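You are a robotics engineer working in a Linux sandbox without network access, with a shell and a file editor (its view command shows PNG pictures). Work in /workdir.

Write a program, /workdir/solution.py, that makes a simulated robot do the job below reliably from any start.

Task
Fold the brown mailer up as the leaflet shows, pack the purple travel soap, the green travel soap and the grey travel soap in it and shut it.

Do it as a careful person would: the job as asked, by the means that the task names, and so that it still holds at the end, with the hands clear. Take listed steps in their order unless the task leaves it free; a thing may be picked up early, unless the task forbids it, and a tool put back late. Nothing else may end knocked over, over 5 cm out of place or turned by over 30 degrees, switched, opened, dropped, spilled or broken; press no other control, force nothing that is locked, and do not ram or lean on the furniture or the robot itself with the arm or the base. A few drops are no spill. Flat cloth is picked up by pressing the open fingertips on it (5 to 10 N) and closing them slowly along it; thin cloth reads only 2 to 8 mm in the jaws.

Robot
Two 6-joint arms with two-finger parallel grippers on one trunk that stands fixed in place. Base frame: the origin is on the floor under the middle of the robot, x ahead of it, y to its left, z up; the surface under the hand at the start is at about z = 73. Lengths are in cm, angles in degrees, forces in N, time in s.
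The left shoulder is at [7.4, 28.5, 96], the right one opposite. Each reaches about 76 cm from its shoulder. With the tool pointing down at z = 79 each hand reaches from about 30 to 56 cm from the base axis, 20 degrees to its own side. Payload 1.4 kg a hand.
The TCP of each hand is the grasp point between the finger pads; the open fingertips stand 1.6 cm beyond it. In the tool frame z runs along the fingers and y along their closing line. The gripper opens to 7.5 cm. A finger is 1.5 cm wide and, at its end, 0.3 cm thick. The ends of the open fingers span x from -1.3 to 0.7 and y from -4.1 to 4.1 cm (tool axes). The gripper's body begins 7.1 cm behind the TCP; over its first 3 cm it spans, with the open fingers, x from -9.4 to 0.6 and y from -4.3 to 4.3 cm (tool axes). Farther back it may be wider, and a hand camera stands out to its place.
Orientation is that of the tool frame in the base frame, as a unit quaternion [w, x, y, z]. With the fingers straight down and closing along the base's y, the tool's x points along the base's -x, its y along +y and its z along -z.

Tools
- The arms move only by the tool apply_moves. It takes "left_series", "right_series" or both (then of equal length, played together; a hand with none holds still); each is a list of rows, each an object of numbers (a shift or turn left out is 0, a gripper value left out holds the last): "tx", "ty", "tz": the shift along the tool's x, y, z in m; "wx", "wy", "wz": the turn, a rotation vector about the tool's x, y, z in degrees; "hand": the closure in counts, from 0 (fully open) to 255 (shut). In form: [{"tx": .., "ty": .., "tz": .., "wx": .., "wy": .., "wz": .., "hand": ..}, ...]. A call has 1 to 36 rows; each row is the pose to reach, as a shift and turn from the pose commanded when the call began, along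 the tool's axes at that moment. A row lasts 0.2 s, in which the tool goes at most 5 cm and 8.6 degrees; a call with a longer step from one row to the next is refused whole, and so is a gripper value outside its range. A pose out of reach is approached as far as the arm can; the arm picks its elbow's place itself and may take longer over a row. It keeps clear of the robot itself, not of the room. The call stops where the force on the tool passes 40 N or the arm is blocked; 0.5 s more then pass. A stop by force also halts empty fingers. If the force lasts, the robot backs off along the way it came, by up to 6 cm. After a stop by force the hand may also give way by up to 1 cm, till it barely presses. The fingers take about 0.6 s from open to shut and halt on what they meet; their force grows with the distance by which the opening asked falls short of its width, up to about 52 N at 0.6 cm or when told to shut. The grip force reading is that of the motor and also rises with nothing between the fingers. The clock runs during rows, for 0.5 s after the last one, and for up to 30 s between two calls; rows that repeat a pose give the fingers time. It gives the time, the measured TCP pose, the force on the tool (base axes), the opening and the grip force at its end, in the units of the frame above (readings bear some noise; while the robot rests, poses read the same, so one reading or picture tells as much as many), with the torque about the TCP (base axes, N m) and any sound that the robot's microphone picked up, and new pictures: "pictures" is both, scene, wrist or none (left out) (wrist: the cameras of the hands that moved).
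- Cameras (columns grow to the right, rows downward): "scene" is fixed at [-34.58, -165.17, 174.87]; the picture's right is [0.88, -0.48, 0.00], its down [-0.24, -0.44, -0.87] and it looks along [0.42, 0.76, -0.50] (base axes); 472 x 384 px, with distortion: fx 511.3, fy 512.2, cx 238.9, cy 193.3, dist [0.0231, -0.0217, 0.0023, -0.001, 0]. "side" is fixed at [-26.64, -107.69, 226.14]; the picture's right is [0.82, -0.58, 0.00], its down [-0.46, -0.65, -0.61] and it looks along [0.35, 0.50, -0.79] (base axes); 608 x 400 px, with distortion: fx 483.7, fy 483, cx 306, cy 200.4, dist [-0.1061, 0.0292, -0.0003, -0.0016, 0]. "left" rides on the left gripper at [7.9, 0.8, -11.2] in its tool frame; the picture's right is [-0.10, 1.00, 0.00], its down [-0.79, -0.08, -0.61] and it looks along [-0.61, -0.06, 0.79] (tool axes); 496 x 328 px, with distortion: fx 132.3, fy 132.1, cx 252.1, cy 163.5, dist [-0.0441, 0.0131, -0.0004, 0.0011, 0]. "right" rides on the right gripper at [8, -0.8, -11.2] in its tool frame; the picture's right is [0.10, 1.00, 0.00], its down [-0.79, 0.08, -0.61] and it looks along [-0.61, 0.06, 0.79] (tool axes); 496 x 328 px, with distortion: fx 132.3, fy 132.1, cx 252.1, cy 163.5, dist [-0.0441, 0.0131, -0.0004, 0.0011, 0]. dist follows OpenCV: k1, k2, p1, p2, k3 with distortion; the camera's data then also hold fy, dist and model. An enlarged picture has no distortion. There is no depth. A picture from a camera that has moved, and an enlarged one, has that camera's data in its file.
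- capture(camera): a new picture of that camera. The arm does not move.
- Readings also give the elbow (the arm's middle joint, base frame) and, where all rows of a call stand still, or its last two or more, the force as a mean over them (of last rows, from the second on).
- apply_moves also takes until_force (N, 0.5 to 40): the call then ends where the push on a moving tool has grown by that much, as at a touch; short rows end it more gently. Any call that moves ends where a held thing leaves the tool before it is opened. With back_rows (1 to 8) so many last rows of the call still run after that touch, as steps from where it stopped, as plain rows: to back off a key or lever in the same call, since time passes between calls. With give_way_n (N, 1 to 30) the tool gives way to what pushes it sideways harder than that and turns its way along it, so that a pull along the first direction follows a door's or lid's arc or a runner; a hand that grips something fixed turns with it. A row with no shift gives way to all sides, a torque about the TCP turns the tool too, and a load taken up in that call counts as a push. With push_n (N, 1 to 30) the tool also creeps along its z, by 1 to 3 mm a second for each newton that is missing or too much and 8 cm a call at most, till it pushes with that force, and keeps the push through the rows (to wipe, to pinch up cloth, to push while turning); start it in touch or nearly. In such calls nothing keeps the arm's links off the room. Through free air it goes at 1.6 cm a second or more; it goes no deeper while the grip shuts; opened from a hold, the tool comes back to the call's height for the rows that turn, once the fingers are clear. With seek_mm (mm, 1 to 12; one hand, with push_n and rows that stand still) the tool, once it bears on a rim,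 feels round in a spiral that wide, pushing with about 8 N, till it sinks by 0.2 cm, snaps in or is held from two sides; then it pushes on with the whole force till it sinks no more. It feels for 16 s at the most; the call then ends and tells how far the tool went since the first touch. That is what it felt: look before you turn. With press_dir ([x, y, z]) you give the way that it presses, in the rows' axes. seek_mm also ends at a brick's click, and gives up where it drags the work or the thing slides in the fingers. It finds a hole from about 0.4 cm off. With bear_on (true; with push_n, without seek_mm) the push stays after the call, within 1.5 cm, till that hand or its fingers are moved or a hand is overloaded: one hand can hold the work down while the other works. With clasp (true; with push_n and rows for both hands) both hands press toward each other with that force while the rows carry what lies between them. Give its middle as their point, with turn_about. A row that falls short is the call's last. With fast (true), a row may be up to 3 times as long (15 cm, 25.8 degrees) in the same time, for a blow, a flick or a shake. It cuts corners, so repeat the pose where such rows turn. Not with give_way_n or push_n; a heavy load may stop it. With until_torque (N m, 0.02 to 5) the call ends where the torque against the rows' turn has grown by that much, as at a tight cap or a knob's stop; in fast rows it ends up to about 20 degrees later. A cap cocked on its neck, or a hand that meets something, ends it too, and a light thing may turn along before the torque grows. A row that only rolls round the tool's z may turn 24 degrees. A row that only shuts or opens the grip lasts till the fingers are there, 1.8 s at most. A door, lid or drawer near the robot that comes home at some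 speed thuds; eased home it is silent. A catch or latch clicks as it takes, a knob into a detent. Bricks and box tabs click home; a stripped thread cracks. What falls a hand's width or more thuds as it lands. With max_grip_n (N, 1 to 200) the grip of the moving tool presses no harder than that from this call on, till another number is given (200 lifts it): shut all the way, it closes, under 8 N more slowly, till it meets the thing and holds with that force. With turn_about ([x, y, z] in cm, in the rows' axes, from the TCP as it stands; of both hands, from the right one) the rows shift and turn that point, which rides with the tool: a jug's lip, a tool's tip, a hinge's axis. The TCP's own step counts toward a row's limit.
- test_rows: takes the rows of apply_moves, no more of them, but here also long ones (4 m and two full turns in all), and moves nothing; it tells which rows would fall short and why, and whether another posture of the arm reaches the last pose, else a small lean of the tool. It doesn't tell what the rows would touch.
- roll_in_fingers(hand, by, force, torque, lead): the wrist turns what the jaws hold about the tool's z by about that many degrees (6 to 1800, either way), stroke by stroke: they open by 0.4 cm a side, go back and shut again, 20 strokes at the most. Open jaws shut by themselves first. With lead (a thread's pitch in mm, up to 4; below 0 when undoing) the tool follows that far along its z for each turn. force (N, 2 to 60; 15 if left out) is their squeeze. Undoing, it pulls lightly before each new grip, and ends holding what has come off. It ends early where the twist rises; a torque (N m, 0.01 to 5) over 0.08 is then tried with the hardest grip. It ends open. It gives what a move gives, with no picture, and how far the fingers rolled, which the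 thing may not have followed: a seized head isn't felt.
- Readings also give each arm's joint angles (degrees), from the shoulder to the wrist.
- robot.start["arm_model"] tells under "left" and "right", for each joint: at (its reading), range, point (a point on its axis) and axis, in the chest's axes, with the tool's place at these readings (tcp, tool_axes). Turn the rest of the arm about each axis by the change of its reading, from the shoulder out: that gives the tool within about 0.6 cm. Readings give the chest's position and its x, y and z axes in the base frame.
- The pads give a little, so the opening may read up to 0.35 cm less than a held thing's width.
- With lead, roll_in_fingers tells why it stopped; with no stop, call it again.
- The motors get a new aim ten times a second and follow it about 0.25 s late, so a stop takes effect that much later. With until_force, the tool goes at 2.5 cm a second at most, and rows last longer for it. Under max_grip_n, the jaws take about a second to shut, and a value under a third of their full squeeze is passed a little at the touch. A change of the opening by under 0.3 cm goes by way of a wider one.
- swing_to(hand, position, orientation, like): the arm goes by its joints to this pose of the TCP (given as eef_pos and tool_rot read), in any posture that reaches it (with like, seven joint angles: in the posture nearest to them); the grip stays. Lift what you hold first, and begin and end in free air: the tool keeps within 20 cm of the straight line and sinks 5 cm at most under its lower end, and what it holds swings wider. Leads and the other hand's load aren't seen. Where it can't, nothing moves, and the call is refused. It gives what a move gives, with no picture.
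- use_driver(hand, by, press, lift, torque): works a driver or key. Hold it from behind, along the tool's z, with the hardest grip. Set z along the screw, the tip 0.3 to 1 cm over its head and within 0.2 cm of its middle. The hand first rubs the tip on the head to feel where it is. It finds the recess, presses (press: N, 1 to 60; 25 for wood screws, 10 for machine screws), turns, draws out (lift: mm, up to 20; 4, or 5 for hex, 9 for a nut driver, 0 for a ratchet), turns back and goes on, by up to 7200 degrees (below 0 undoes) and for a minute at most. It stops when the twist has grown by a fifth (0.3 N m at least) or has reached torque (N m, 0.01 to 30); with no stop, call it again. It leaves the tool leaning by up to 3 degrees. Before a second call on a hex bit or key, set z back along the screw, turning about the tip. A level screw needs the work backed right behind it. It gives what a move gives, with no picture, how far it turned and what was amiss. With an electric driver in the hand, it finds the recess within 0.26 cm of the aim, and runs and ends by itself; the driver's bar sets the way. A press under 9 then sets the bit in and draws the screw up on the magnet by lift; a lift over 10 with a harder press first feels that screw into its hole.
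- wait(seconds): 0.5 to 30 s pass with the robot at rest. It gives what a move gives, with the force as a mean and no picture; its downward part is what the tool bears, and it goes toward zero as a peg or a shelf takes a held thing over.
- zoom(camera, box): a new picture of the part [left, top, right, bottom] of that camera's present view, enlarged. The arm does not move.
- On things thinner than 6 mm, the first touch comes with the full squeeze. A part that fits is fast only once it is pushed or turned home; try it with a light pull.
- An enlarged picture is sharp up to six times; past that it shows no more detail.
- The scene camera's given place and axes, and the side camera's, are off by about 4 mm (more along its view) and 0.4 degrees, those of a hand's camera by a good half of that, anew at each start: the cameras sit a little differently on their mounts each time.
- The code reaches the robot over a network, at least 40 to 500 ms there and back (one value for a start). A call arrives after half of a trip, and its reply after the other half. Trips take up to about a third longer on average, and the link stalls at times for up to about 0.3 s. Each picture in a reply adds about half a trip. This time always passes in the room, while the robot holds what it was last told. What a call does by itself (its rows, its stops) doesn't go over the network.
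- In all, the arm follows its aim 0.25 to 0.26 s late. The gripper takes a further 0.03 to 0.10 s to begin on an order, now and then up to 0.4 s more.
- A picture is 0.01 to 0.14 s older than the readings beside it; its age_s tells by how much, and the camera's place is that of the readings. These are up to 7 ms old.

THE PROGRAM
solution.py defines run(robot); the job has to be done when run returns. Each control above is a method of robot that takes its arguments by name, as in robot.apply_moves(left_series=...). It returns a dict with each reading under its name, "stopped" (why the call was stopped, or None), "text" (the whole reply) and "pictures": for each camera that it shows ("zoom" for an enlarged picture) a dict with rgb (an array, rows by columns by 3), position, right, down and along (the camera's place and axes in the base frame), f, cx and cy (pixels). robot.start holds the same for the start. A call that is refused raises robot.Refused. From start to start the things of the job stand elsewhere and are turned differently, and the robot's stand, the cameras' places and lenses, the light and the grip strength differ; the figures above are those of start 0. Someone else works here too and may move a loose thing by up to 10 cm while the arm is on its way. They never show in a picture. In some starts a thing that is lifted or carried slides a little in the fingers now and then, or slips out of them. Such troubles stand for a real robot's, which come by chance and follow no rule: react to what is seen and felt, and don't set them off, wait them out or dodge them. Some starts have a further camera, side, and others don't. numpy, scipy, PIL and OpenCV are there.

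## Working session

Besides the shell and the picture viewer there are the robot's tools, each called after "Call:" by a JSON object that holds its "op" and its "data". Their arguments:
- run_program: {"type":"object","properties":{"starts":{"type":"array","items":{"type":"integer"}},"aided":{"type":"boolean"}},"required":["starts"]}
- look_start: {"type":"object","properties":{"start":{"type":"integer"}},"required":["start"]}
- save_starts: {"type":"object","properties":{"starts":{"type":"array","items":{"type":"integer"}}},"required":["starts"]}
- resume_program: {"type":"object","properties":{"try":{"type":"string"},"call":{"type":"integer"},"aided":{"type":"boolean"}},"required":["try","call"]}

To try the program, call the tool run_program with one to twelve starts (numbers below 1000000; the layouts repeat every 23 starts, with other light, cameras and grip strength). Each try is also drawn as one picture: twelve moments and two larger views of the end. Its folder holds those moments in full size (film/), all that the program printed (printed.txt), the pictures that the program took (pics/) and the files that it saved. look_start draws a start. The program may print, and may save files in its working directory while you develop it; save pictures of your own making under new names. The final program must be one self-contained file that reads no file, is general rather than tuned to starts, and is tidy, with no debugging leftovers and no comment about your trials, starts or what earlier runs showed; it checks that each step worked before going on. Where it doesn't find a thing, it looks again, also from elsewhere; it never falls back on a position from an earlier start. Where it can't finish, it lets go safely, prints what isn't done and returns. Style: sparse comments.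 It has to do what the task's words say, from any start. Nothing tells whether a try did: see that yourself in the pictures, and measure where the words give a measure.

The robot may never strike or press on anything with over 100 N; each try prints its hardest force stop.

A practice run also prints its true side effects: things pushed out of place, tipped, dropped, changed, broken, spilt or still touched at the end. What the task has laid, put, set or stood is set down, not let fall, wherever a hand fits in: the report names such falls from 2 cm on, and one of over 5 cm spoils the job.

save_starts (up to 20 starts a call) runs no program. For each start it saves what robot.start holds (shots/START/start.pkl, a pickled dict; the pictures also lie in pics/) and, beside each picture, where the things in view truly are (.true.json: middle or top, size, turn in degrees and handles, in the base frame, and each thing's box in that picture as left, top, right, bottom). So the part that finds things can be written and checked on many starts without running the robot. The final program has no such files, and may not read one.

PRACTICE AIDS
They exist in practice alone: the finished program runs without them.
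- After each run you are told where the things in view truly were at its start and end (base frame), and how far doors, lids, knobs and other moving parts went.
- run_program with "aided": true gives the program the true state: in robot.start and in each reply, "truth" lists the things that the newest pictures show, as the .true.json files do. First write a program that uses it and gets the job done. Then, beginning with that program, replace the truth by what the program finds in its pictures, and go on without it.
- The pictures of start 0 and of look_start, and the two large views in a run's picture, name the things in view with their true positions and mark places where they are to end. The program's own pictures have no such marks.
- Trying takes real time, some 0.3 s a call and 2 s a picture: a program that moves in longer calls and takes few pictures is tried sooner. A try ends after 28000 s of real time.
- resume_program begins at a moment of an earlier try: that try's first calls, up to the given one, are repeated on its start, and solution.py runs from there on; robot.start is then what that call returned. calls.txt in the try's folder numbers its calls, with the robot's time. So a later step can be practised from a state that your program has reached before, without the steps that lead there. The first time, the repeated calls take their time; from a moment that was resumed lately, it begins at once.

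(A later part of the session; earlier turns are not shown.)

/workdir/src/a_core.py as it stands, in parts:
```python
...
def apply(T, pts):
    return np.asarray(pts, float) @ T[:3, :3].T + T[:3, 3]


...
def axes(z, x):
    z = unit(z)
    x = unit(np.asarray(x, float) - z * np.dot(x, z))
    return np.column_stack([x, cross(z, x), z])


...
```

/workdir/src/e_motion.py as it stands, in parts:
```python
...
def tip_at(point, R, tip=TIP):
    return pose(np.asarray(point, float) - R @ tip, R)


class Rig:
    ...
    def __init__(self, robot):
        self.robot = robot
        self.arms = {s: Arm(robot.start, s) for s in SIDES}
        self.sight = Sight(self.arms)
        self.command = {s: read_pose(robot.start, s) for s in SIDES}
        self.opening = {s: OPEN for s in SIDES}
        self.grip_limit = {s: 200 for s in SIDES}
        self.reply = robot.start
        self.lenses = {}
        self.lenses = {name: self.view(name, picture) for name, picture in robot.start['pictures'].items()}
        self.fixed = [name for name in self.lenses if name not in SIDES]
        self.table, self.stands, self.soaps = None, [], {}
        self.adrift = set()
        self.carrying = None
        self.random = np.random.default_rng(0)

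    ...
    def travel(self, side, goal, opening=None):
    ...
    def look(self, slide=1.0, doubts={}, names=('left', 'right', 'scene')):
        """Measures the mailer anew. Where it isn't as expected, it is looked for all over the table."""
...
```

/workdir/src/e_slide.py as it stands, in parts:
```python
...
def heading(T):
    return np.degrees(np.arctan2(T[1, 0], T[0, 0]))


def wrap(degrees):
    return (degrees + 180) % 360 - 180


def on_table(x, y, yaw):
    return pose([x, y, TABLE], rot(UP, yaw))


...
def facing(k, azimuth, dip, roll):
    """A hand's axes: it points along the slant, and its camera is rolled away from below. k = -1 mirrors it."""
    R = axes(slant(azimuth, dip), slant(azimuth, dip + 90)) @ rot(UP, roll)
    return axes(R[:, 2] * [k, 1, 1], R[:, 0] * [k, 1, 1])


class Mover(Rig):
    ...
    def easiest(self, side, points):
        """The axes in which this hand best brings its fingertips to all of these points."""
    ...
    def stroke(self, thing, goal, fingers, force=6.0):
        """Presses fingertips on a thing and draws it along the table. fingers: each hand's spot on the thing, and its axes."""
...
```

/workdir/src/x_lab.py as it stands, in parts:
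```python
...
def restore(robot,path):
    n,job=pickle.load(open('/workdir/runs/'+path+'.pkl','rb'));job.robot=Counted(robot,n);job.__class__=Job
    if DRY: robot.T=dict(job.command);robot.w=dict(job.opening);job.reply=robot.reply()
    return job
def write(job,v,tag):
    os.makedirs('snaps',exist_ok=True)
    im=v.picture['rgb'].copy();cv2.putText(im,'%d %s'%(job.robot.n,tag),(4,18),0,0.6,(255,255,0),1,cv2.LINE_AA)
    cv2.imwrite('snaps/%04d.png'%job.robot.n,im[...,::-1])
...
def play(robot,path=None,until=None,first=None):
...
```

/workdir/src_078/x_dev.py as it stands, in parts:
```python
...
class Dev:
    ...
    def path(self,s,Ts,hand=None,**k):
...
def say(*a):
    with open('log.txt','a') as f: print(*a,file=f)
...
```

```bash
cd /workdir; python3 dry2.py end 0 14 19 2>&1 | cut -c1-1600; cat > solution.py <<'E'
import sys
sys.path.insert(0,'/workdir/src')
from x_lab import *
def run(robot):
    LOUD.update(mark=False,note=False)
    play(robot,until='start_front')
E
cat > logs.sh <<'E'
#!/bin/bash
n=${R:-$(ls /workdir/runs | sort | tail -1 | cut -c1-3)}
for d in /workdir/runs/${n}_start${S:-*}; do echo "=== $d"; sed -e ':a;N;$!ba;s/\n      tip/ tip/g' $d/log.txt | sed -E "s/'//g; s/  +/ /g; s/: / /g; s/np.float64//g; s/\[ /[/g;s/ \]/]/g;s/apply_moves //" | grep -E "${G:-.}" | cut -c1-${C:-200} | tail -${N:-40}; tail -${P:-8} $d/printed.txt; done
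E
chmod +x logs.sh
```

```text
0 t 347 cpu 6 * slide_soap (purple, [27.0, 23.0], [29.0, 47.0]) ; * slide_soap (green, [53.0, 18.0], [56.0, 35.0]) ; * drag_blank ([37.0, 8.0], -168, np.float64(3.2)) ; ! 75 NEAR 2.2 ; ! 76 NEAR 1.8 ; ! 77 NEAR 1.8 ; ! 79 NEAR 1.8 ; ! 95 MARGIN left 2.0 [  2.  87.  36.  75. 151.  20.] ; ! 117 MARGIN right 2.0 [ -2.  87.  36.  75.  29. -20.]
Traceback (most recent call last):
  File "/workdir/dry2.py", line 32, in <module>
    try: play(m,until=sys.argv[1])
         ~~~~^^^^^^^^^^^^^^^^^^^^^
  File "/workdir/src/x_lab.py", line 83, in play
    try: getattr(j,name)()
         ~~~~~~~~~~~~~~~^^
  File "/workdir/src/h_job.py", line 116, in lock_left
    self.roll_side(-1)
    ~~~~~~~~~~~~~~^^^^
  File "/workdir/src/f_fold.py", line 238, in roll_side
    self.clamp_side(k)
    ~~~~~~~~~~~~~~~^^^
  File "/workdir/src/f_fold.py", line 248, in clamp_side
    self.bear_on_side(k, 0, 0, 200)
    ~~~~~~~~~~~~~~~~~^^^^^^^^^^^^^^
  File "/workdir/src/f_fold.py", line 244, in bear_on_side
    self.clicks += self.reply['text'].count('click')
    ^^^^^^^^^^^
AttributeError: 'Job' object has no attribute 'clicks'
```

Call:
{"op": "run_program", "data": {"starts": [9,21,0], "aided": true}}

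```text
start 9: the program ran to its end; ended at 146 s after 92 calls; force stops 0; side effects: none; picture: runs/080_start9/film.png
truly, at the start (base frame, cm): brown mailer middle [40.8, -7.6, 73.1], turned -79.0 degrees; travel soap middle [39.0, 35.2, 73.9], turned 40.0 degrees; brown mailer inside top [41.2, -7.5, 73.3], turned -79.0 degrees; travel soap middle [69.3, 23.9, 73.9], turned 89.0 degrees; travel soap middle [38.2, -40.2, 73.9], turned -176.0 degrees; brown mailer right front ear middle [34.5, -21.5, 73.1], turned to -0.0 degrees (shut 90.0, open 0.0); brown mailer front wall middle [32.0, -9.3, 73.1], turned to -0.0 degrees (shut 90.0, open 0.0); brown mailer right outer wall middle [43.6, -21.3, 73.1], turned to -0.0 degrees (shut 90.0, open 0.0); brown mailer right wall top middle [44.4, -25.2, 73.1], turned to 0.0 degrees (shut 90.0, open 0.0); brown mailer left inner wall middle [36.6, 13.9, 73.1], turned to 0.0 degrees (shut 90.0, open 0.0); brown mailer left wall top middle [37.3, 10.1, 73.1], turned to 0.0 degrees (shut 90.0, open 0.0); brown mailer left outer wall middle [38.1, 6.2, 73.1], turned to -0.0 degrees (shut 90.0, open 0.0); brown mailer left front ear middle [29.7, 2.9, 73.1], turned to -0.0 degrees (shut 90.0, open 0.0); brown mailer right inner wall middle [45.1, -29.1, 73.1], turned to 0.0 degrees (shut 90.0, open 0.0); brown mailer right back ear middle [52.0, -18.0, 73.1], turned to 0.0 degrees (shut 90.0, open 0.0); brown mailer back wall middle [49.7, -5.8, 73.1], turned to -0.0 degrees (shut 90.0, open 0.0)
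truly, at the end (base frame, cm): brown mailer middle [42.9, 7.5, 73.1], turned -164.0 degrees; travel soap middle [39.7, 46.0, 73.9], turned 41.0 degrees; brown mailer inside top [43.0, 7.1, 73.3], turned -164.0 degrees; travel soap middle [65.1, 32.6, 73.9], turned 88.0 degrees; travel soap middle [38.6, -48.2, 73.9], turned -175.0 degrees; brown mailer front wall middle [40.4, 16.2, 73.2], turned to 0.0 degrees (shut 90.0, open 0.0); brown mailer back wall middle [45.3, -1.2, 73.1], turned to -0.0 degrees (shut 90.0, open 0.0); brown mailer right back ear middle [33.4, -4.4, 73.2], turned to 0.2 degrees (shut 90.0, open 0.0); brown mailer lid middle [47.7, -9.8, 73.2], turned to 0.0 degrees (shut 90.0, open 0.0); brown mailer left front ear middle [52.4, 19.4, 73.2], turned to 0.4 degrees (shut 90.0, open 0.0); brown mailer right lid wing middle [36.3, -12.9, 73.2], turned to 0.1 degrees (shut 90.0, open 0.0); brown mailer right outer wall middle [29.4, 3.7, 73.1], turned to -0.0 degrees (shut 90.0, open 0.0); brown mailer right front ear middle [28.5, 12.7, 73.2], turned to 0.8 degrees (shut 90.0, open 0.0); brown mailer left outer wall middle [56.4, 11.3, 73.2], turned to 0.1 degrees (shut 90.0, open 0.0); brown mailer left back ear middle [57.2, 2.3, 73.2], turned to 0.5 degrees (shut 90.0, open 0.0); brown mailer right wall top middle [25.6, 2.7, 73.1], turned to -0.0 degrees (shut 90.0, open 0.0)
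truly, parts that move: brown mailer right front ear turns from 90 (shut) to 0 (open) degrees: -0 at the start, -0 to 0.8 on the way, 0.8 at the end; brown mailer front wall turns from 90 (shut) to 0 (open) degrees: -0 at the start, -0 to 0.1 on the way, 0 at the end; brown mailer right outer wall turns from 90 (shut) to 0 (open) degrees: -0 at the start, -0 to 0.1 on the way, -0 at the end; brown mailer right wall top turns from 90 (shut) to 0 (open) degrees: 0 at the start, 0 to 0 on the way, -0 at the end; brown mailer left inner wall turns from 90 (shut) to 0 (open) degrees: 0 at the start, -0.1 to 0 on the way, -0 at the end; brown mailer left wall top turns from 90 (shut) to 0 (open) degrees: 0 at the start, 0 to 0.2 on the way, 0.1 at the end; brown mailer left outer wall turns from 90 (shut) to 0 (open) degrees: -0 at the start, -0 to 0.1 on the way, 0.1 at the end; brown mailer left front ear turns from 90 (shut) to 0 (open) degrees: -0 at the start, -0 to 0.4 on the way, 0.4 at the end

start 21: the program ran to its end; ended at 263 s after 145 calls; force stops 0; side effects: none; picture: runs/080_start21/film.png
truly, at the start (base frame, cm): brown mailer middle [51.0, -18.3, 73.1], turned 60.0 degrees; travel soap middle [30.8, 16.0, 73.9], turned 2.0 degrees; brown mailer inside top [50.7, -18.1, 73.3], turned 60.0 degrees; travel soap middle [43.7, 22.2, 73.9], turned 20.0 degrees; travel soap middle [32.6, -41.5, 73.9], turned 131.0 degrees; brown mailer right lid wing middle [41.4, 0.8, 73.1], turned to 0.0 degrees (shut 90.0, open 0.0); brown mailer tuck flap middle [28.0, -5.3, 73.1], turned to -0.0 degrees (shut 90.0, open 0.0); brown mailer left lid wing middle [29.6, -19.9, 73.1], turned to 0.0 degrees (shut 90.0, open 0.0); brown mailer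 left back ear middle [37.2, -24.7, 73.1], turned to 0.0 degrees (shut 90.0, open 0.0); brown mailer lid middle [35.4, -9.5, 73.1], turned to -0.0 degrees (shut 90.0, open 0.0); brown mailer right back ear middle [49.4, -3.2, 73.1], turned to 0.0 degrees (shut 90.0, open 0.0); brown mailer left outer wall middle [44.1, -30.5, 73.1], turned to -0.0 degrees (shut 90.0, open 0.0); brown mailer left wall top middle [42.2, -34.0, 73.1], turned to 0.0 degrees (shut 90.0, open 0.0); brown mailer back wall middle [43.2, -13.9, 73.1], turned to -0.0 degrees (shut 90.0, open 0.0); brown mailer left inner wall middle [40.2, -37.4, 73.1], turned to 0.0 degrees (shut 90.0, open 0.0); brown mailer left front ear middle [52.7, -33.5, 73.1], turned to -0.0 degrees (shut 90.0, open 0.0)
truly, at the end (base frame, cm): brown mailer middle [44.4, 8.5, 73.2], turned -172.0 degrees; travel soap middle [59.8, 38.0, 73.9], turned 2.0 degrees; brown mailer inside top [44.5, 8.1, 73.3], turned -172.0 degrees; travel soap middle [43.5, 46.6, 73.9], turned 20.0 degrees; travel soap middle [32.5, -47.7, 73.9], turned 131.0 degrees; brown mailer front wall middle [43.2, 17.5, 73.1], turned to 0.0 degrees (shut 90.0, open 0.0); brown mailer back wall middle [45.6, -0.5, 73.2], turned to -0.0 degrees (shut 90.0, open 0.0); brown mailer lid middle [46.8, -9.3, 73.2], turned to 0.0 degrees (shut 90.0, open 0.0); brown mailer right back ear middle [33.3, -2.0, 73.2], turned to 0.4 degrees (shut 90.0, open 0.0); brown mailer right lid wing middle [35.0, -10.8, 73.2], turned to 0.3 degrees (shut 90.0, open 0.0); brown mailer right front ear middle [30.9, 15.7, 73.2], turned to 0.2 degrees (shut 90.0, open 0.0); brown mailer left front ear middle [55.5, 19.0, 73.2], turned to 0.1 degrees (shut 90.0, open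 0.0); brown mailer left back ear middle [57.9, 1.4, 73.2], turned to 0.2 degrees (shut 90.0, open 0.0); brown mailer tuck flap middle [48.0, -17.7, 73.2], turned to -0.0 degrees (shut 90.0, open 0.0); brown mailer left lid wing middle [58.6, -7.6, 73.2], turned to 0.1 degrees (shut 90.0, open 0.0); brown mailer right outer wall middle [30.5, 6.6, 73.2], turned to 0.0 degrees (shut 90.0, open 0.0)
truly, parts that move: brown mailer right lid wing turns from 90 (shut) to 0 (open) degrees: 0 at the start, 0 to 0.4 on the way, 0.3 at the end; brown mailer tuck flap turns from 90 (shut) to 0 (open) degrees: -0 at the start, -0 to -0 on the way, -0 at the end; brown mailer left lid wing turns from 90 (shut) to 0 (open) degrees: 0 at the start, 0 to 0.2 on the way, 0.1 at the end; brown mailer left back ear turns from 90 (shut) to 0 (open) degrees: 0 at the start, 0 to 0.2 on the way, 0.2 at the end; brown mailer lid turns from 90 (shut) to 0 (open) degrees: -0 at the start, -0 to 0.1 on the way, 0 at the end; brown mailer right back ear turns from 90 (shut) to 0 (open) degrees: 0 at the start, 0 to 0.4 on the way, 0.4 at the end; brown mailer left outer wall turns from 90 (shut) to 0 (open) degrees: -0 at the start, -0 to -0 on the way, 0 at the end; brown mailer left wall top turns from 90 (shut) to 0 (open) degrees: 0 at the start, 0 to 0 on the way, 0 at the end

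start 0: the program ran to its end; ended at 101 s after 52 calls; force stops 0; side effects: none; picture: runs/080_start0/film.png
truly, at the start (base frame, cm): brown mailer middle [37.0, -14.1, 73.1], turned -120.0 degrees; travel soap middle [26.4, 22.5, 73.9], turned 124.0 degrees; brown mailer inside top [37.3, -14.3, 73.3], turned -120.0 degrees; travel soap middle [52.2, 17.6, 73.9], turned -81.0 degrees; travel soap middle [30.6, -50.7, 73.9], turned 1.0 degrees; brown mailer left front ear middle [35.5, 1.1, 73.1], turned to -0.0 degrees (shut 90.0, open 0.0); brown mailer front wall middle [29.2, -9.5, 73.1], turned to -0.0 degrees (shut 90.0, open 0.0); brown mailer right outer wall middle [29.9, -26.1, 73.1], turned to -0.0 degrees (shut 90.0, open 0.0); brown mailer right wall top middle [27.9, -29.6, 73.1], turned to 0.0 degrees (shut 90.0, open 0.0); brown mailer left outer wall middle [44.0, -2.0, 73.1], turned to -0.0 degrees (shut 90.0, open 0.0); brown mailer right front ear middle [23.0, -20.3, 73.1], turned to -0.0 degrees (shut 90.0, open 0.0); brown mailer right back ear middle [38.4, -29.2, 73.1], turned to 0.0 degrees (shut 90.0, open 0.0); brown mailer right inner wall middle [25.9, -33.0, 73.1], turned to 0.0 degrees (shut 90.0, open 0.0); brown mailer left wall top middle [46.0, 1.5, 73.1], turned to 0.0 degrees (shut 90.0, open 0.0); brown mailer left inner wall middle [48.0, 4.9, 73.1], turned to 0.0 degrees (shut 90.0, open 0.0); brown mailer back wall middle [44.8, -18.6, 73.1], turned to -0.0 degrees (shut 90.0, open 0.0)
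truly, at the end (base frame, cm): brown mailer middle [36.5, 7.1, 73.2], turned -166.0 degrees; travel soap middle [36.4, 46.7, 73.9], turned 123.0 degrees; brown mailer inside top [36.6, 6.7, 73.3], turned -166.0 degrees; travel soap middle [56.1, 34.8, 73.9], turned -81.0 degrees; travel soap middle [30.6, -50.7, 73.9], turned 1.0 degrees; brown mailer back wall middle [38.7, -1.7, 73.2], turned to -0.0 degrees (shut 90.0, open 0.0); brown mailer front wall middle [34.3, 15.8, 73.2], turned to -0.0 degrees (shut 90.0, open 0.0); brown mailer right back ear middle [26.6, -4.6, 73.2], turned to 0.2 degrees (shut 90.0, open 0.0); brown mailer left front ear middle [46.3, 18.7, 73.2], turned to 0.2 degrees (shut 90.0, open 0.0); brown mailer lid middle [40.9, -10.3, 73.2], turned to 0.0 degrees (shut 90.0, open 0.0); brown mailer right lid wing middle [29.3, -13.2, 73.2], turned to 0.2 degrees (shut 90.0, open 0.0); brown mailer right outer wall middle [22.9, 3.7, 73.2], turned to 0.0 degrees (shut 90.0, open 0.0); brown mailer left outer wall middle [50.1, 10.5, 73.2], turned to 0.0 degrees (shut 90.0, open 0.0); brown mailer left back ear middle [50.7, 1.5, 73.2], turned to 0.4 degrees (shut 90.0, open 0.0); brown mailer right wall top middle [19.0, 2.7, 73.2], turned to -0.0 degrees (shut 90.0, open 0.0); brown mailer tuck flap middle [42.9, -18.6, 73.2], turned to 0.0 degrees (shut 90.0, open 0.0)
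truly, parts that move: brown mailer left front ear turns from 90 (shut) to 0 (open) degrees: -0 at the start, -0 to 0.2 on the way, 0.2 at the end; brown mailer front wall turns from 90 (shut) to 0 (open) degrees: -0 at the start, -0 to -0 on the way, -0 at the end; brown mailer right outer wall turns from 90 (shut) to 0 (open) degrees: -0 at the start, -0 to -0 on the way, 0 at the end; brown mailer right wall top turns from 90 (shut) to 0 (open) degrees: 0 at the start, 0 to 0 on the way, -0 at the end; brown mailer left outer wall turns from 90 (shut) to 0 (open) degrees: -0 at the start, -0 to -0 on the way, 0 at the end; brown mailer right front ear turns from 90 (shut) to 0 (open) degrees: -0 at the start, -0 to 0.1 on the way, 0.1 at the end; brown mailer right back ear turns from 90 (shut) to 0 (open) degrees: 0 at the start, 0 to 0.2 on the way, 0.2 at the end; brown mailer right inner wall turns from 90 (shut) to 0 (open) degrees: 0 at the start, 0 to 0 on the way, 0 at the end
```

```bash
cd /workdir; ./logs.sh
```

```text
=== /workdir/runs/080_start0
== next survey 0 t 0.0
# 11 survey ([37.0, -14.1], -120.0, 0) {}
== next lay_out 11 t 15.3
 soap 14 purple off 0.6 [28. 22.2] -55 true ([26.4, 22.5, 73.9], 124.0)
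 soap 19 purple off 0.4 [38. 46.6] -57 true ([36.4, 46.7, 73.9], 123.0)
 soap 21 green off 0.3 [53.6 17.2] -80 true ([52.2, 17.6, 73.9], -81.0)
 soap 26 green off 0.5 [57.7 34.6] -80 true ([56.1, 34.8, 73.9], -81.0)
 look 29 [38.1 -14.2] -121 true ([37.0, -14.1], -120.0) 0.93 {}
 look 36 [36.9 3.2] -156 true ([35.6, 3.3], -155.0) 0.93 {}
 look 41 [36.8 3.2] -156 true ([35.6, 3.3], -155.0) 0.92 {}
 look 48 [37.7 6.9] -167 true ([36.5, 7.1], -166.0) 0.89 {}
# 52 lay_out ([36.5, 7.1], -166.0, 0) {}
== next start_front 52 t 99.6
=== /workdir/runs/080_start21
== next survey 0 t 0.0
# 11 survey ([51.0, -18.3], 60.0, 0) {}
== next lay_out 11 t 15.7
 soap 14 grey off 0.6 [32.2 -41.2] -48 true ([32.6, -41.5, 73.9], 131.0)
 soap 19 grey off 0.3 [32.2 -47.3] -48 true ([32.5, -47.7, 73.9], 131.0)
 soap 22 green off 0.1 [42.9 22.] 20 true ([43.7, 22.2, 73.9], 20.0)
 soap 27 green off 0.6 [42.6 46.4] 19 true ([43.5, 46.6, 73.9], 20.0)
 soap 29 purple off 0.3 [29.9 15.8] 4 true ([30.8, 16.0, 73.9], 2.0)
 soap 35 purple off 0.2 [58.8 38.] 4 true ([59.8, 38.0, 73.9], 2.0)
 look 37 [50.7 -18.3] 61 true ([51.0, -18.3], 60.0) 0.89 {}
 look 46 [46.1 -6.1] 109 true ([46.5, -6.0], 108.0) 0.93 {}
 look 51 [46.1 -6.] 109 true ([46.5, -6.0], 108.0) 0.94 {}
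 look 60 [46.4 7.6] 153 true ([46.9, 7.5], 153.0) 0.94 {}
 look 65 [46.4 7.6] 153 true ([46.9, 7.5], 153.0) 0.91 {}
 look 73 [45.5 9.4] 168 true ([46.0, 9.3], 168.0) 0.92 {}
 look 82 [45.5 9.4] 168 true ([46.0, 9.3], 168.0) 0.91 {}
 look 90 [45.4 9.2] 178 true ([45.9, 9.1], 178.0) 0.88 {}
 look 95 [45.4 9.2] 178 true ([45.9, 9.1], 178.0) 0.89 {}
 look 105 [44.9 8.7] -177 true ([45.5, 8.8], -177.0) 0.89 {}
 look 110 [45. 8.8] -177 true ([45.5, 8.8], -177.0) 0.89 {}
 look 117 [44.4 8.6] -175 true ([45.0, 8.6], -175.0) 0.90 {}
 look 122 [44.4 8.7] -175 true ([45.0, 8.6], -175.0) 0.88 {}
 look 129 [44. 8.6] -173 true ([44.7, 8.6], -173.0) 0.89 {}
 look 134 [44. 8.6] -173 true ([44.7, 8.6], -173.0) 0.89 {}
 look 141 [43.8 8.5] -172 true ([44.4, 8.5], -172.0) 0.88 {}
# 145 lay_out ([44.4, 8.5], -172.0, 0) {}
== next start_front 145 t 260.8
=== /workdir/runs/080_start9
== next survey 0 t 0.0
# 11 survey ([40.8, -7.6], -79.0, 0) {}
== next lay_out 11 t 13.8
 soap 14 grey off 0.2 [38.2 -40.] 4 true ([38.2, -40.2, 73.9], -176.0)
 soap 20 grey off 0.9 [38.8 -48.] 4 true ([38.6, -48.2, 73.9], -175.0)
 soap 23 purple off 0.2 [39. 35.4] 41 true ([39.0, 35.2, 73.9], 40.0)
 soap 28 purple off 0.5 [39.5 46.5] 40 true ([39.7, 46.0, 73.9], 41.0)
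 soap 30 green off 1.0 [69.1 24.] -90 true ([69.3, 23.9, 73.9], 89.0)
 soap 35 green off 0.7 [65.2 32.8] 87 true ([65.1, 32.6, 73.9], 88.0)
 look 37 [41. -7.7] -78 true ([40.8, -7.6], -79.0) 0.90 {}
 look 45 [41.6 5.7] -126 true ([41.2, 5.6], -126.0) 0.91 {}
 look 50 [41.6 5.7] -126 true ([41.2, 5.6], -126.0) 0.93 {}
 look 60 [43.8 6.8] -156 true ([43.4, 6.7], -156.0) 0.91 {}
 look 65 [43.8 6.8] -156 true ([43.4, 6.7], -156.0) 0.92 {}
 look 75 [43.5 7.3] -163 true ([43.1, 7.3], -163.0) 0.90 {}
 look 80 [43.5 7.3] -163 true ([43.1, 7.3], -163.0) 0.89 {}
 look 88 [43.3 7.5] -165 true ([42.9, 7.5], -164.0) 0.89 {}
# 92 lay_out ([42.9, 7.5], -164.0, 0) {}
== next start_front 92 t 145.6
```

```bash
cd /workdir; sed -i 's/        self.carrying = None\n//' src/e_motion.py; python3 - <<'E'
s=open('src/e_motion.py').read()
s=s.replace("        self.adrift = set()\n","        self.adrift, self.clicks = set(), 0\n");open('src/e_motion.py','w').write(s)
E
cat > solution.py <<'E'
import sys
sys.path.insert(0,'/workdir/src')
from x_lab import *
def run(robot):
    LOUD.update(mark=False,note=False)
    j=restore(robot,'080_start21/start_front');S=j.sight
    def att(kind,side,pts):
        k=OUTWARD[side]
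        if kind=='radial': return j.easiest(side,pts)
        if kind=='old': return axes([0.45,-0.6*k,-1],[-1,0,0])
        if kind=='pad': return facing(1,-35*k,50,k*75)
    for kind,force in (('radial',3),('radial',11),('old',6),('pad',6)):
      for sg in (-1,1):
        box=S.box;end=on_table(45,8,heading(box)+sg*35);angle=sg*35;fingers={}
        for side in SIDES:
            spot=apply(inv(box),box[:3,3]+rot(UP,-angle/2)@[0,11*OUTWARD[side],.25])
            fingers[side]=spot,att(kind,side,[apply(T,spot) for T in (box,end)])
            j.travel(side,tip_at(apply(box,spot)+3*UP,fingers[side][1]),0)
        j.stroke(box,end,fingers,force);S.box=end;j.look(3,{},['left','right'])
        say(kind,force,sg,'turned',round(wrap(heading(S.box)-heading(box))),'slip',[(apply(S.box,f[0])-apply(end,f[0]))[:2].round(1) for f in fingers.values()])
E
python3 dry.py 21
```

```text
robot time 78 cpu 1
```

Call:
{"op": "resume_program", "data": {"try": "080_start21", "call": 145, "aided": true}}

```text
start 21: the program ran to its end; ended at 425 s after 84 calls; force stops 0; side effects: none; picture: runs/081_start21/film.png
truly, at the start (base frame, cm): brown mailer middle [51.0, -18.3, 73.1], turned 60.0 degrees; travel soap middle [30.8, 16.0, 73.9], turned 2.0 degrees; brown mailer inside top [50.7, -18.1, 73.3], turned 60.0 degrees; travel soap middle [43.7, 22.2, 73.9], turned 20.0 degrees; travel soap middle [32.6, -41.5, 73.9], turned 131.0 degrees; brown mailer right lid wing middle [41.4, 0.8, 73.1], turned to 0.0 degrees (shut 90.0, open 0.0); brown mailer tuck flap middle [28.0, -5.3, 73.1], turned to -0.0 degrees (shut 90.0, open 0.0); brown mailer left lid wing middle [29.6, -19.9, 73.1], turned to 0.0 degrees (shut 90.0, open 0.0); brown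 mailer left back ear middle [37.2, -24.7, 73.1], turned to 0.0 degrees (shut 90.0, open 0.0); brown mailer lid middle [35.4, -9.5, 73.1], turned to -0.0 degrees (shut 90.0, open 0.0); brown mailer right back ear middle [49.4, -3.2, 73.1], turned to 0.0 degrees (shut 90.0, open 0.0); brown mailer left outer wall middle [44.1, -30.5, 73.1], turned to -0.0 degrees (shut 90.0, open 0.0); brown mailer left wall top middle [42.2, -34.0, 73.1], turned to 0.0 degrees (shut 90.0, open 0.0); brown mailer back wall middle [43.2, -13.9, 73.1], turned to -0.0 degrees (shut 90.0, open 0.0); brown mailer left inner wall middle [40.2, -37.4, 73.1], turned to 0.0 degrees (shut 90.0, open 0.0); brown mailer left front ear middle [52.7, -33.5, 73.1], turned to -0.0 degrees (shut 90.0, open 0.0)
truly, at the end (base frame, cm): brown mailer middle [48.5, 8.9, 73.2], turned 178.0 degrees; travel soap middle [59.8, 38.0, 73.9], turned 2.0 degrees; brown mailer inside top [48.5, 8.5, 73.3], turned 178.0 degrees; travel soap middle [43.5, 46.6, 73.9], turned 20.0 degrees; travel soap middle [32.5, -47.7, 73.9], turned 131.0 degrees; brown mailer back wall middle [48.2, -0.2, 73.2], turned to -0.0 degrees (shut 90.0, open 0.0); brown mailer right front ear middle [36.3, 18.1, 73.2], turned to 1.1 degrees (shut 90.0, open 0.0); brown mailer lid middle [47.9, -9.1, 73.2], turned to 0.0 degrees (shut 90.0, open 0.0); brown mailer front wall middle [48.7, 17.9, 73.2], turned to 0.0 degrees (shut 90.0, open 0.0); brown mailer right outer wall middle [34.5, 9.3, 73.2], turned to 0.0 degrees (shut 90.0, open 0.0); brown mailer right back ear middle [35.8, 0.3, 73.2], turned to 1.0 degrees (shut 90.0, open 0.0); brown mailer right lid wing middle [36.0, -8.6, 73.2], turned to 0.6 degrees (shut 90.0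, open 0.0); brown mailer left back ear middle [60.6, -0.4, 73.2], turned to 0.4 degrees (shut 90.0, open 0.0); brown mailer left lid wing middle [59.8, -9.4, 73.2], turned to 0.3 degrees (shut 90.0, open 0.0); brown mailer right wall top middle [30.5, 9.4, 73.2], turned to 0.0 degrees (shut 90.0, open 0.0); brown mailer tuck flap middle [47.7, -17.6, 73.2], turned to 0.0 degrees (shut 90.0, open 0.0)
truly, parts that move: brown mailer right lid wing turns from 90 (shut) to 0 (open) degrees: 0 at the start, 0 to 0.6 on the way, 0.6 at the end; brown mailer tuck flap turns from 90 (shut) to 0 (open) degrees: -0 at the start, -0 to -0 on the way, 0 at the end; brown mailer left lid wing turns from 90 (shut) to 0 (open) degrees: 0 at the start, 0 to 0.3 on the way, 0.3 at the end; brown mailer left back ear turns from 90 (shut) to 0 (open) degrees: 0 at the start, 0 to 0.4 on the way, 0.4 at the end; brown mailer lid turns from 90 (shut) to 0 (open) degrees: -0 at the start, -0 to 0.1 on the way, 0 at the end; brown mailer right back ear turns from 90 (shut) to 0 (open) degrees: 0 at the start, 0 to 1.4 on the way, 1 at the end; brown mailer left outer wall turns from 90 (shut) to 0 (open) degrees: -0 at the start, -0 to -0 on the way, 0 at the end; brown mailer left wall top turns from 90 (shut) to 0 (open) degrees: 0 at the start, 0 to 0 on the way, 0 at the end
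```

```bash
cd /workdir; G='turned|!' ./logs.sh
```

```text
=== /workdir/runs/081_start21
radial 3 -1 turned -16 slip [array([-2.4, -0.1]), array([4.7, -1.1])]
radial 3 1 turned 12 slip [array([6.4, 1.]), array([-2.3, 0.1])]
radial 11 -1 turned -14 slip [array([-1.5, -0.1]), array([6.6, -1.])]
radial 11 1 turned 11 slip [array([7.8, 1.]), array([-1.2, 0.2])]
old 6 -1 turned -18 slip [array([-0.6, -0.3]), array([5.9, -1.3])]
old 6 1 turned 18 slip [array([6.1, 1.5]), array([-0.3, 0.5])]
pad 6 -1 turned -20 slip [array([-0.3, -0.3]), array([5.2, -1.3])]
pad 6 1 turned 17 slip [array([6.3, 1.3]), array([-0.5, 0.3])]
```

```bash
cd /workdir; ls; ls src; wc -l src/*.py; cat solution.py
```

```text
006_start11.cal
006_start9.cal
b.txt
cal.py
cal2.py
cal3.py
data.py
design.py
dry.py
dry2.py
fitk.py
g1.py
g10.py
g2.py
g3.py
g4.py
g5.py
g6.py
g7.py
g8.py
g9.py
lay.py
logs.sh
montage.py
opt.py
pics
runs
shots
show.sh
solution.py
src
src_078
start0
t_cmd.py
t_ik.py
t_near.py
t_sight.py
tab.py
tab2.py
tools.py
v.png
v2.png
v3.png
__pycache__
a_core.py
b_model.py
c_shape.py
c_vis0.py
d_sight.py
d_table.py
e_motion.py
e_slide.py
f_fold.py
g_lid.py
h_job.py
x_dev.py
x_lab.py
x_pry.py
  173 src/a_core.py
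   75 src/b_model.py
   53 src/c_shape.py
   63 src/c_vis0.py
  289 src/d_sight.py
   68 src/d_table.py
  246 src/e_motion.py
  201 src/e_slide.py
  287 src/f_fold.py
  152 src/g_lid.py
  175 src/h_job.py
   49 src/x_dev.py
   87 src/x_lab.py
   31 src/x_pry.py
 1949 total
import sys
sys.path.insert(0,'/workdir/src')
from x_lab import *
def run(robot):
    LOUD.update(mark=False,note=False)
    j=restore(robot,'080_start21/start_front');S=j.sight
    def att(kind,side,pts):
        k=OUTWARD[side]
        if kind=='radial': return j.easiest(side,pts)
        if kind=='old': return axes([0.45,-0.6*k,-1],[-1,0,0])
        if kind=='pad': return facing(1,-35*k,50,k*75)
    for kind,force in (('radial',3),('radial',11),('old',6),('pad',6)):
      for sg in (-1,1):
        box=S.box;end=on_table(45,8,heading(box)+sg*35);angle=sg*35;fingers={}
        for side in SIDES:
            spot=apply(inv(box),box[:3,3]+rot(UP,-angle/2)@[0,11*OUTWARD[side],.25])
            fingers[side]=spot,att(kind,side,[apply(T,spot) for T in (box,end)])
            j.travel(side,tip_at(apply(box,spot)+3*UP,fingers[side][1]),0)
        j.stroke(box,end,fingers,force);S.box=end;j.look(3,{},['left','right'])
        say(kind,force,sg,'turned',round(wrap(heading(S.box)-heading(box))),'slip',[(apply(S.box,f[0])-apply(end,f[0]))[:2].round(1) for f in fingers.values()])
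```

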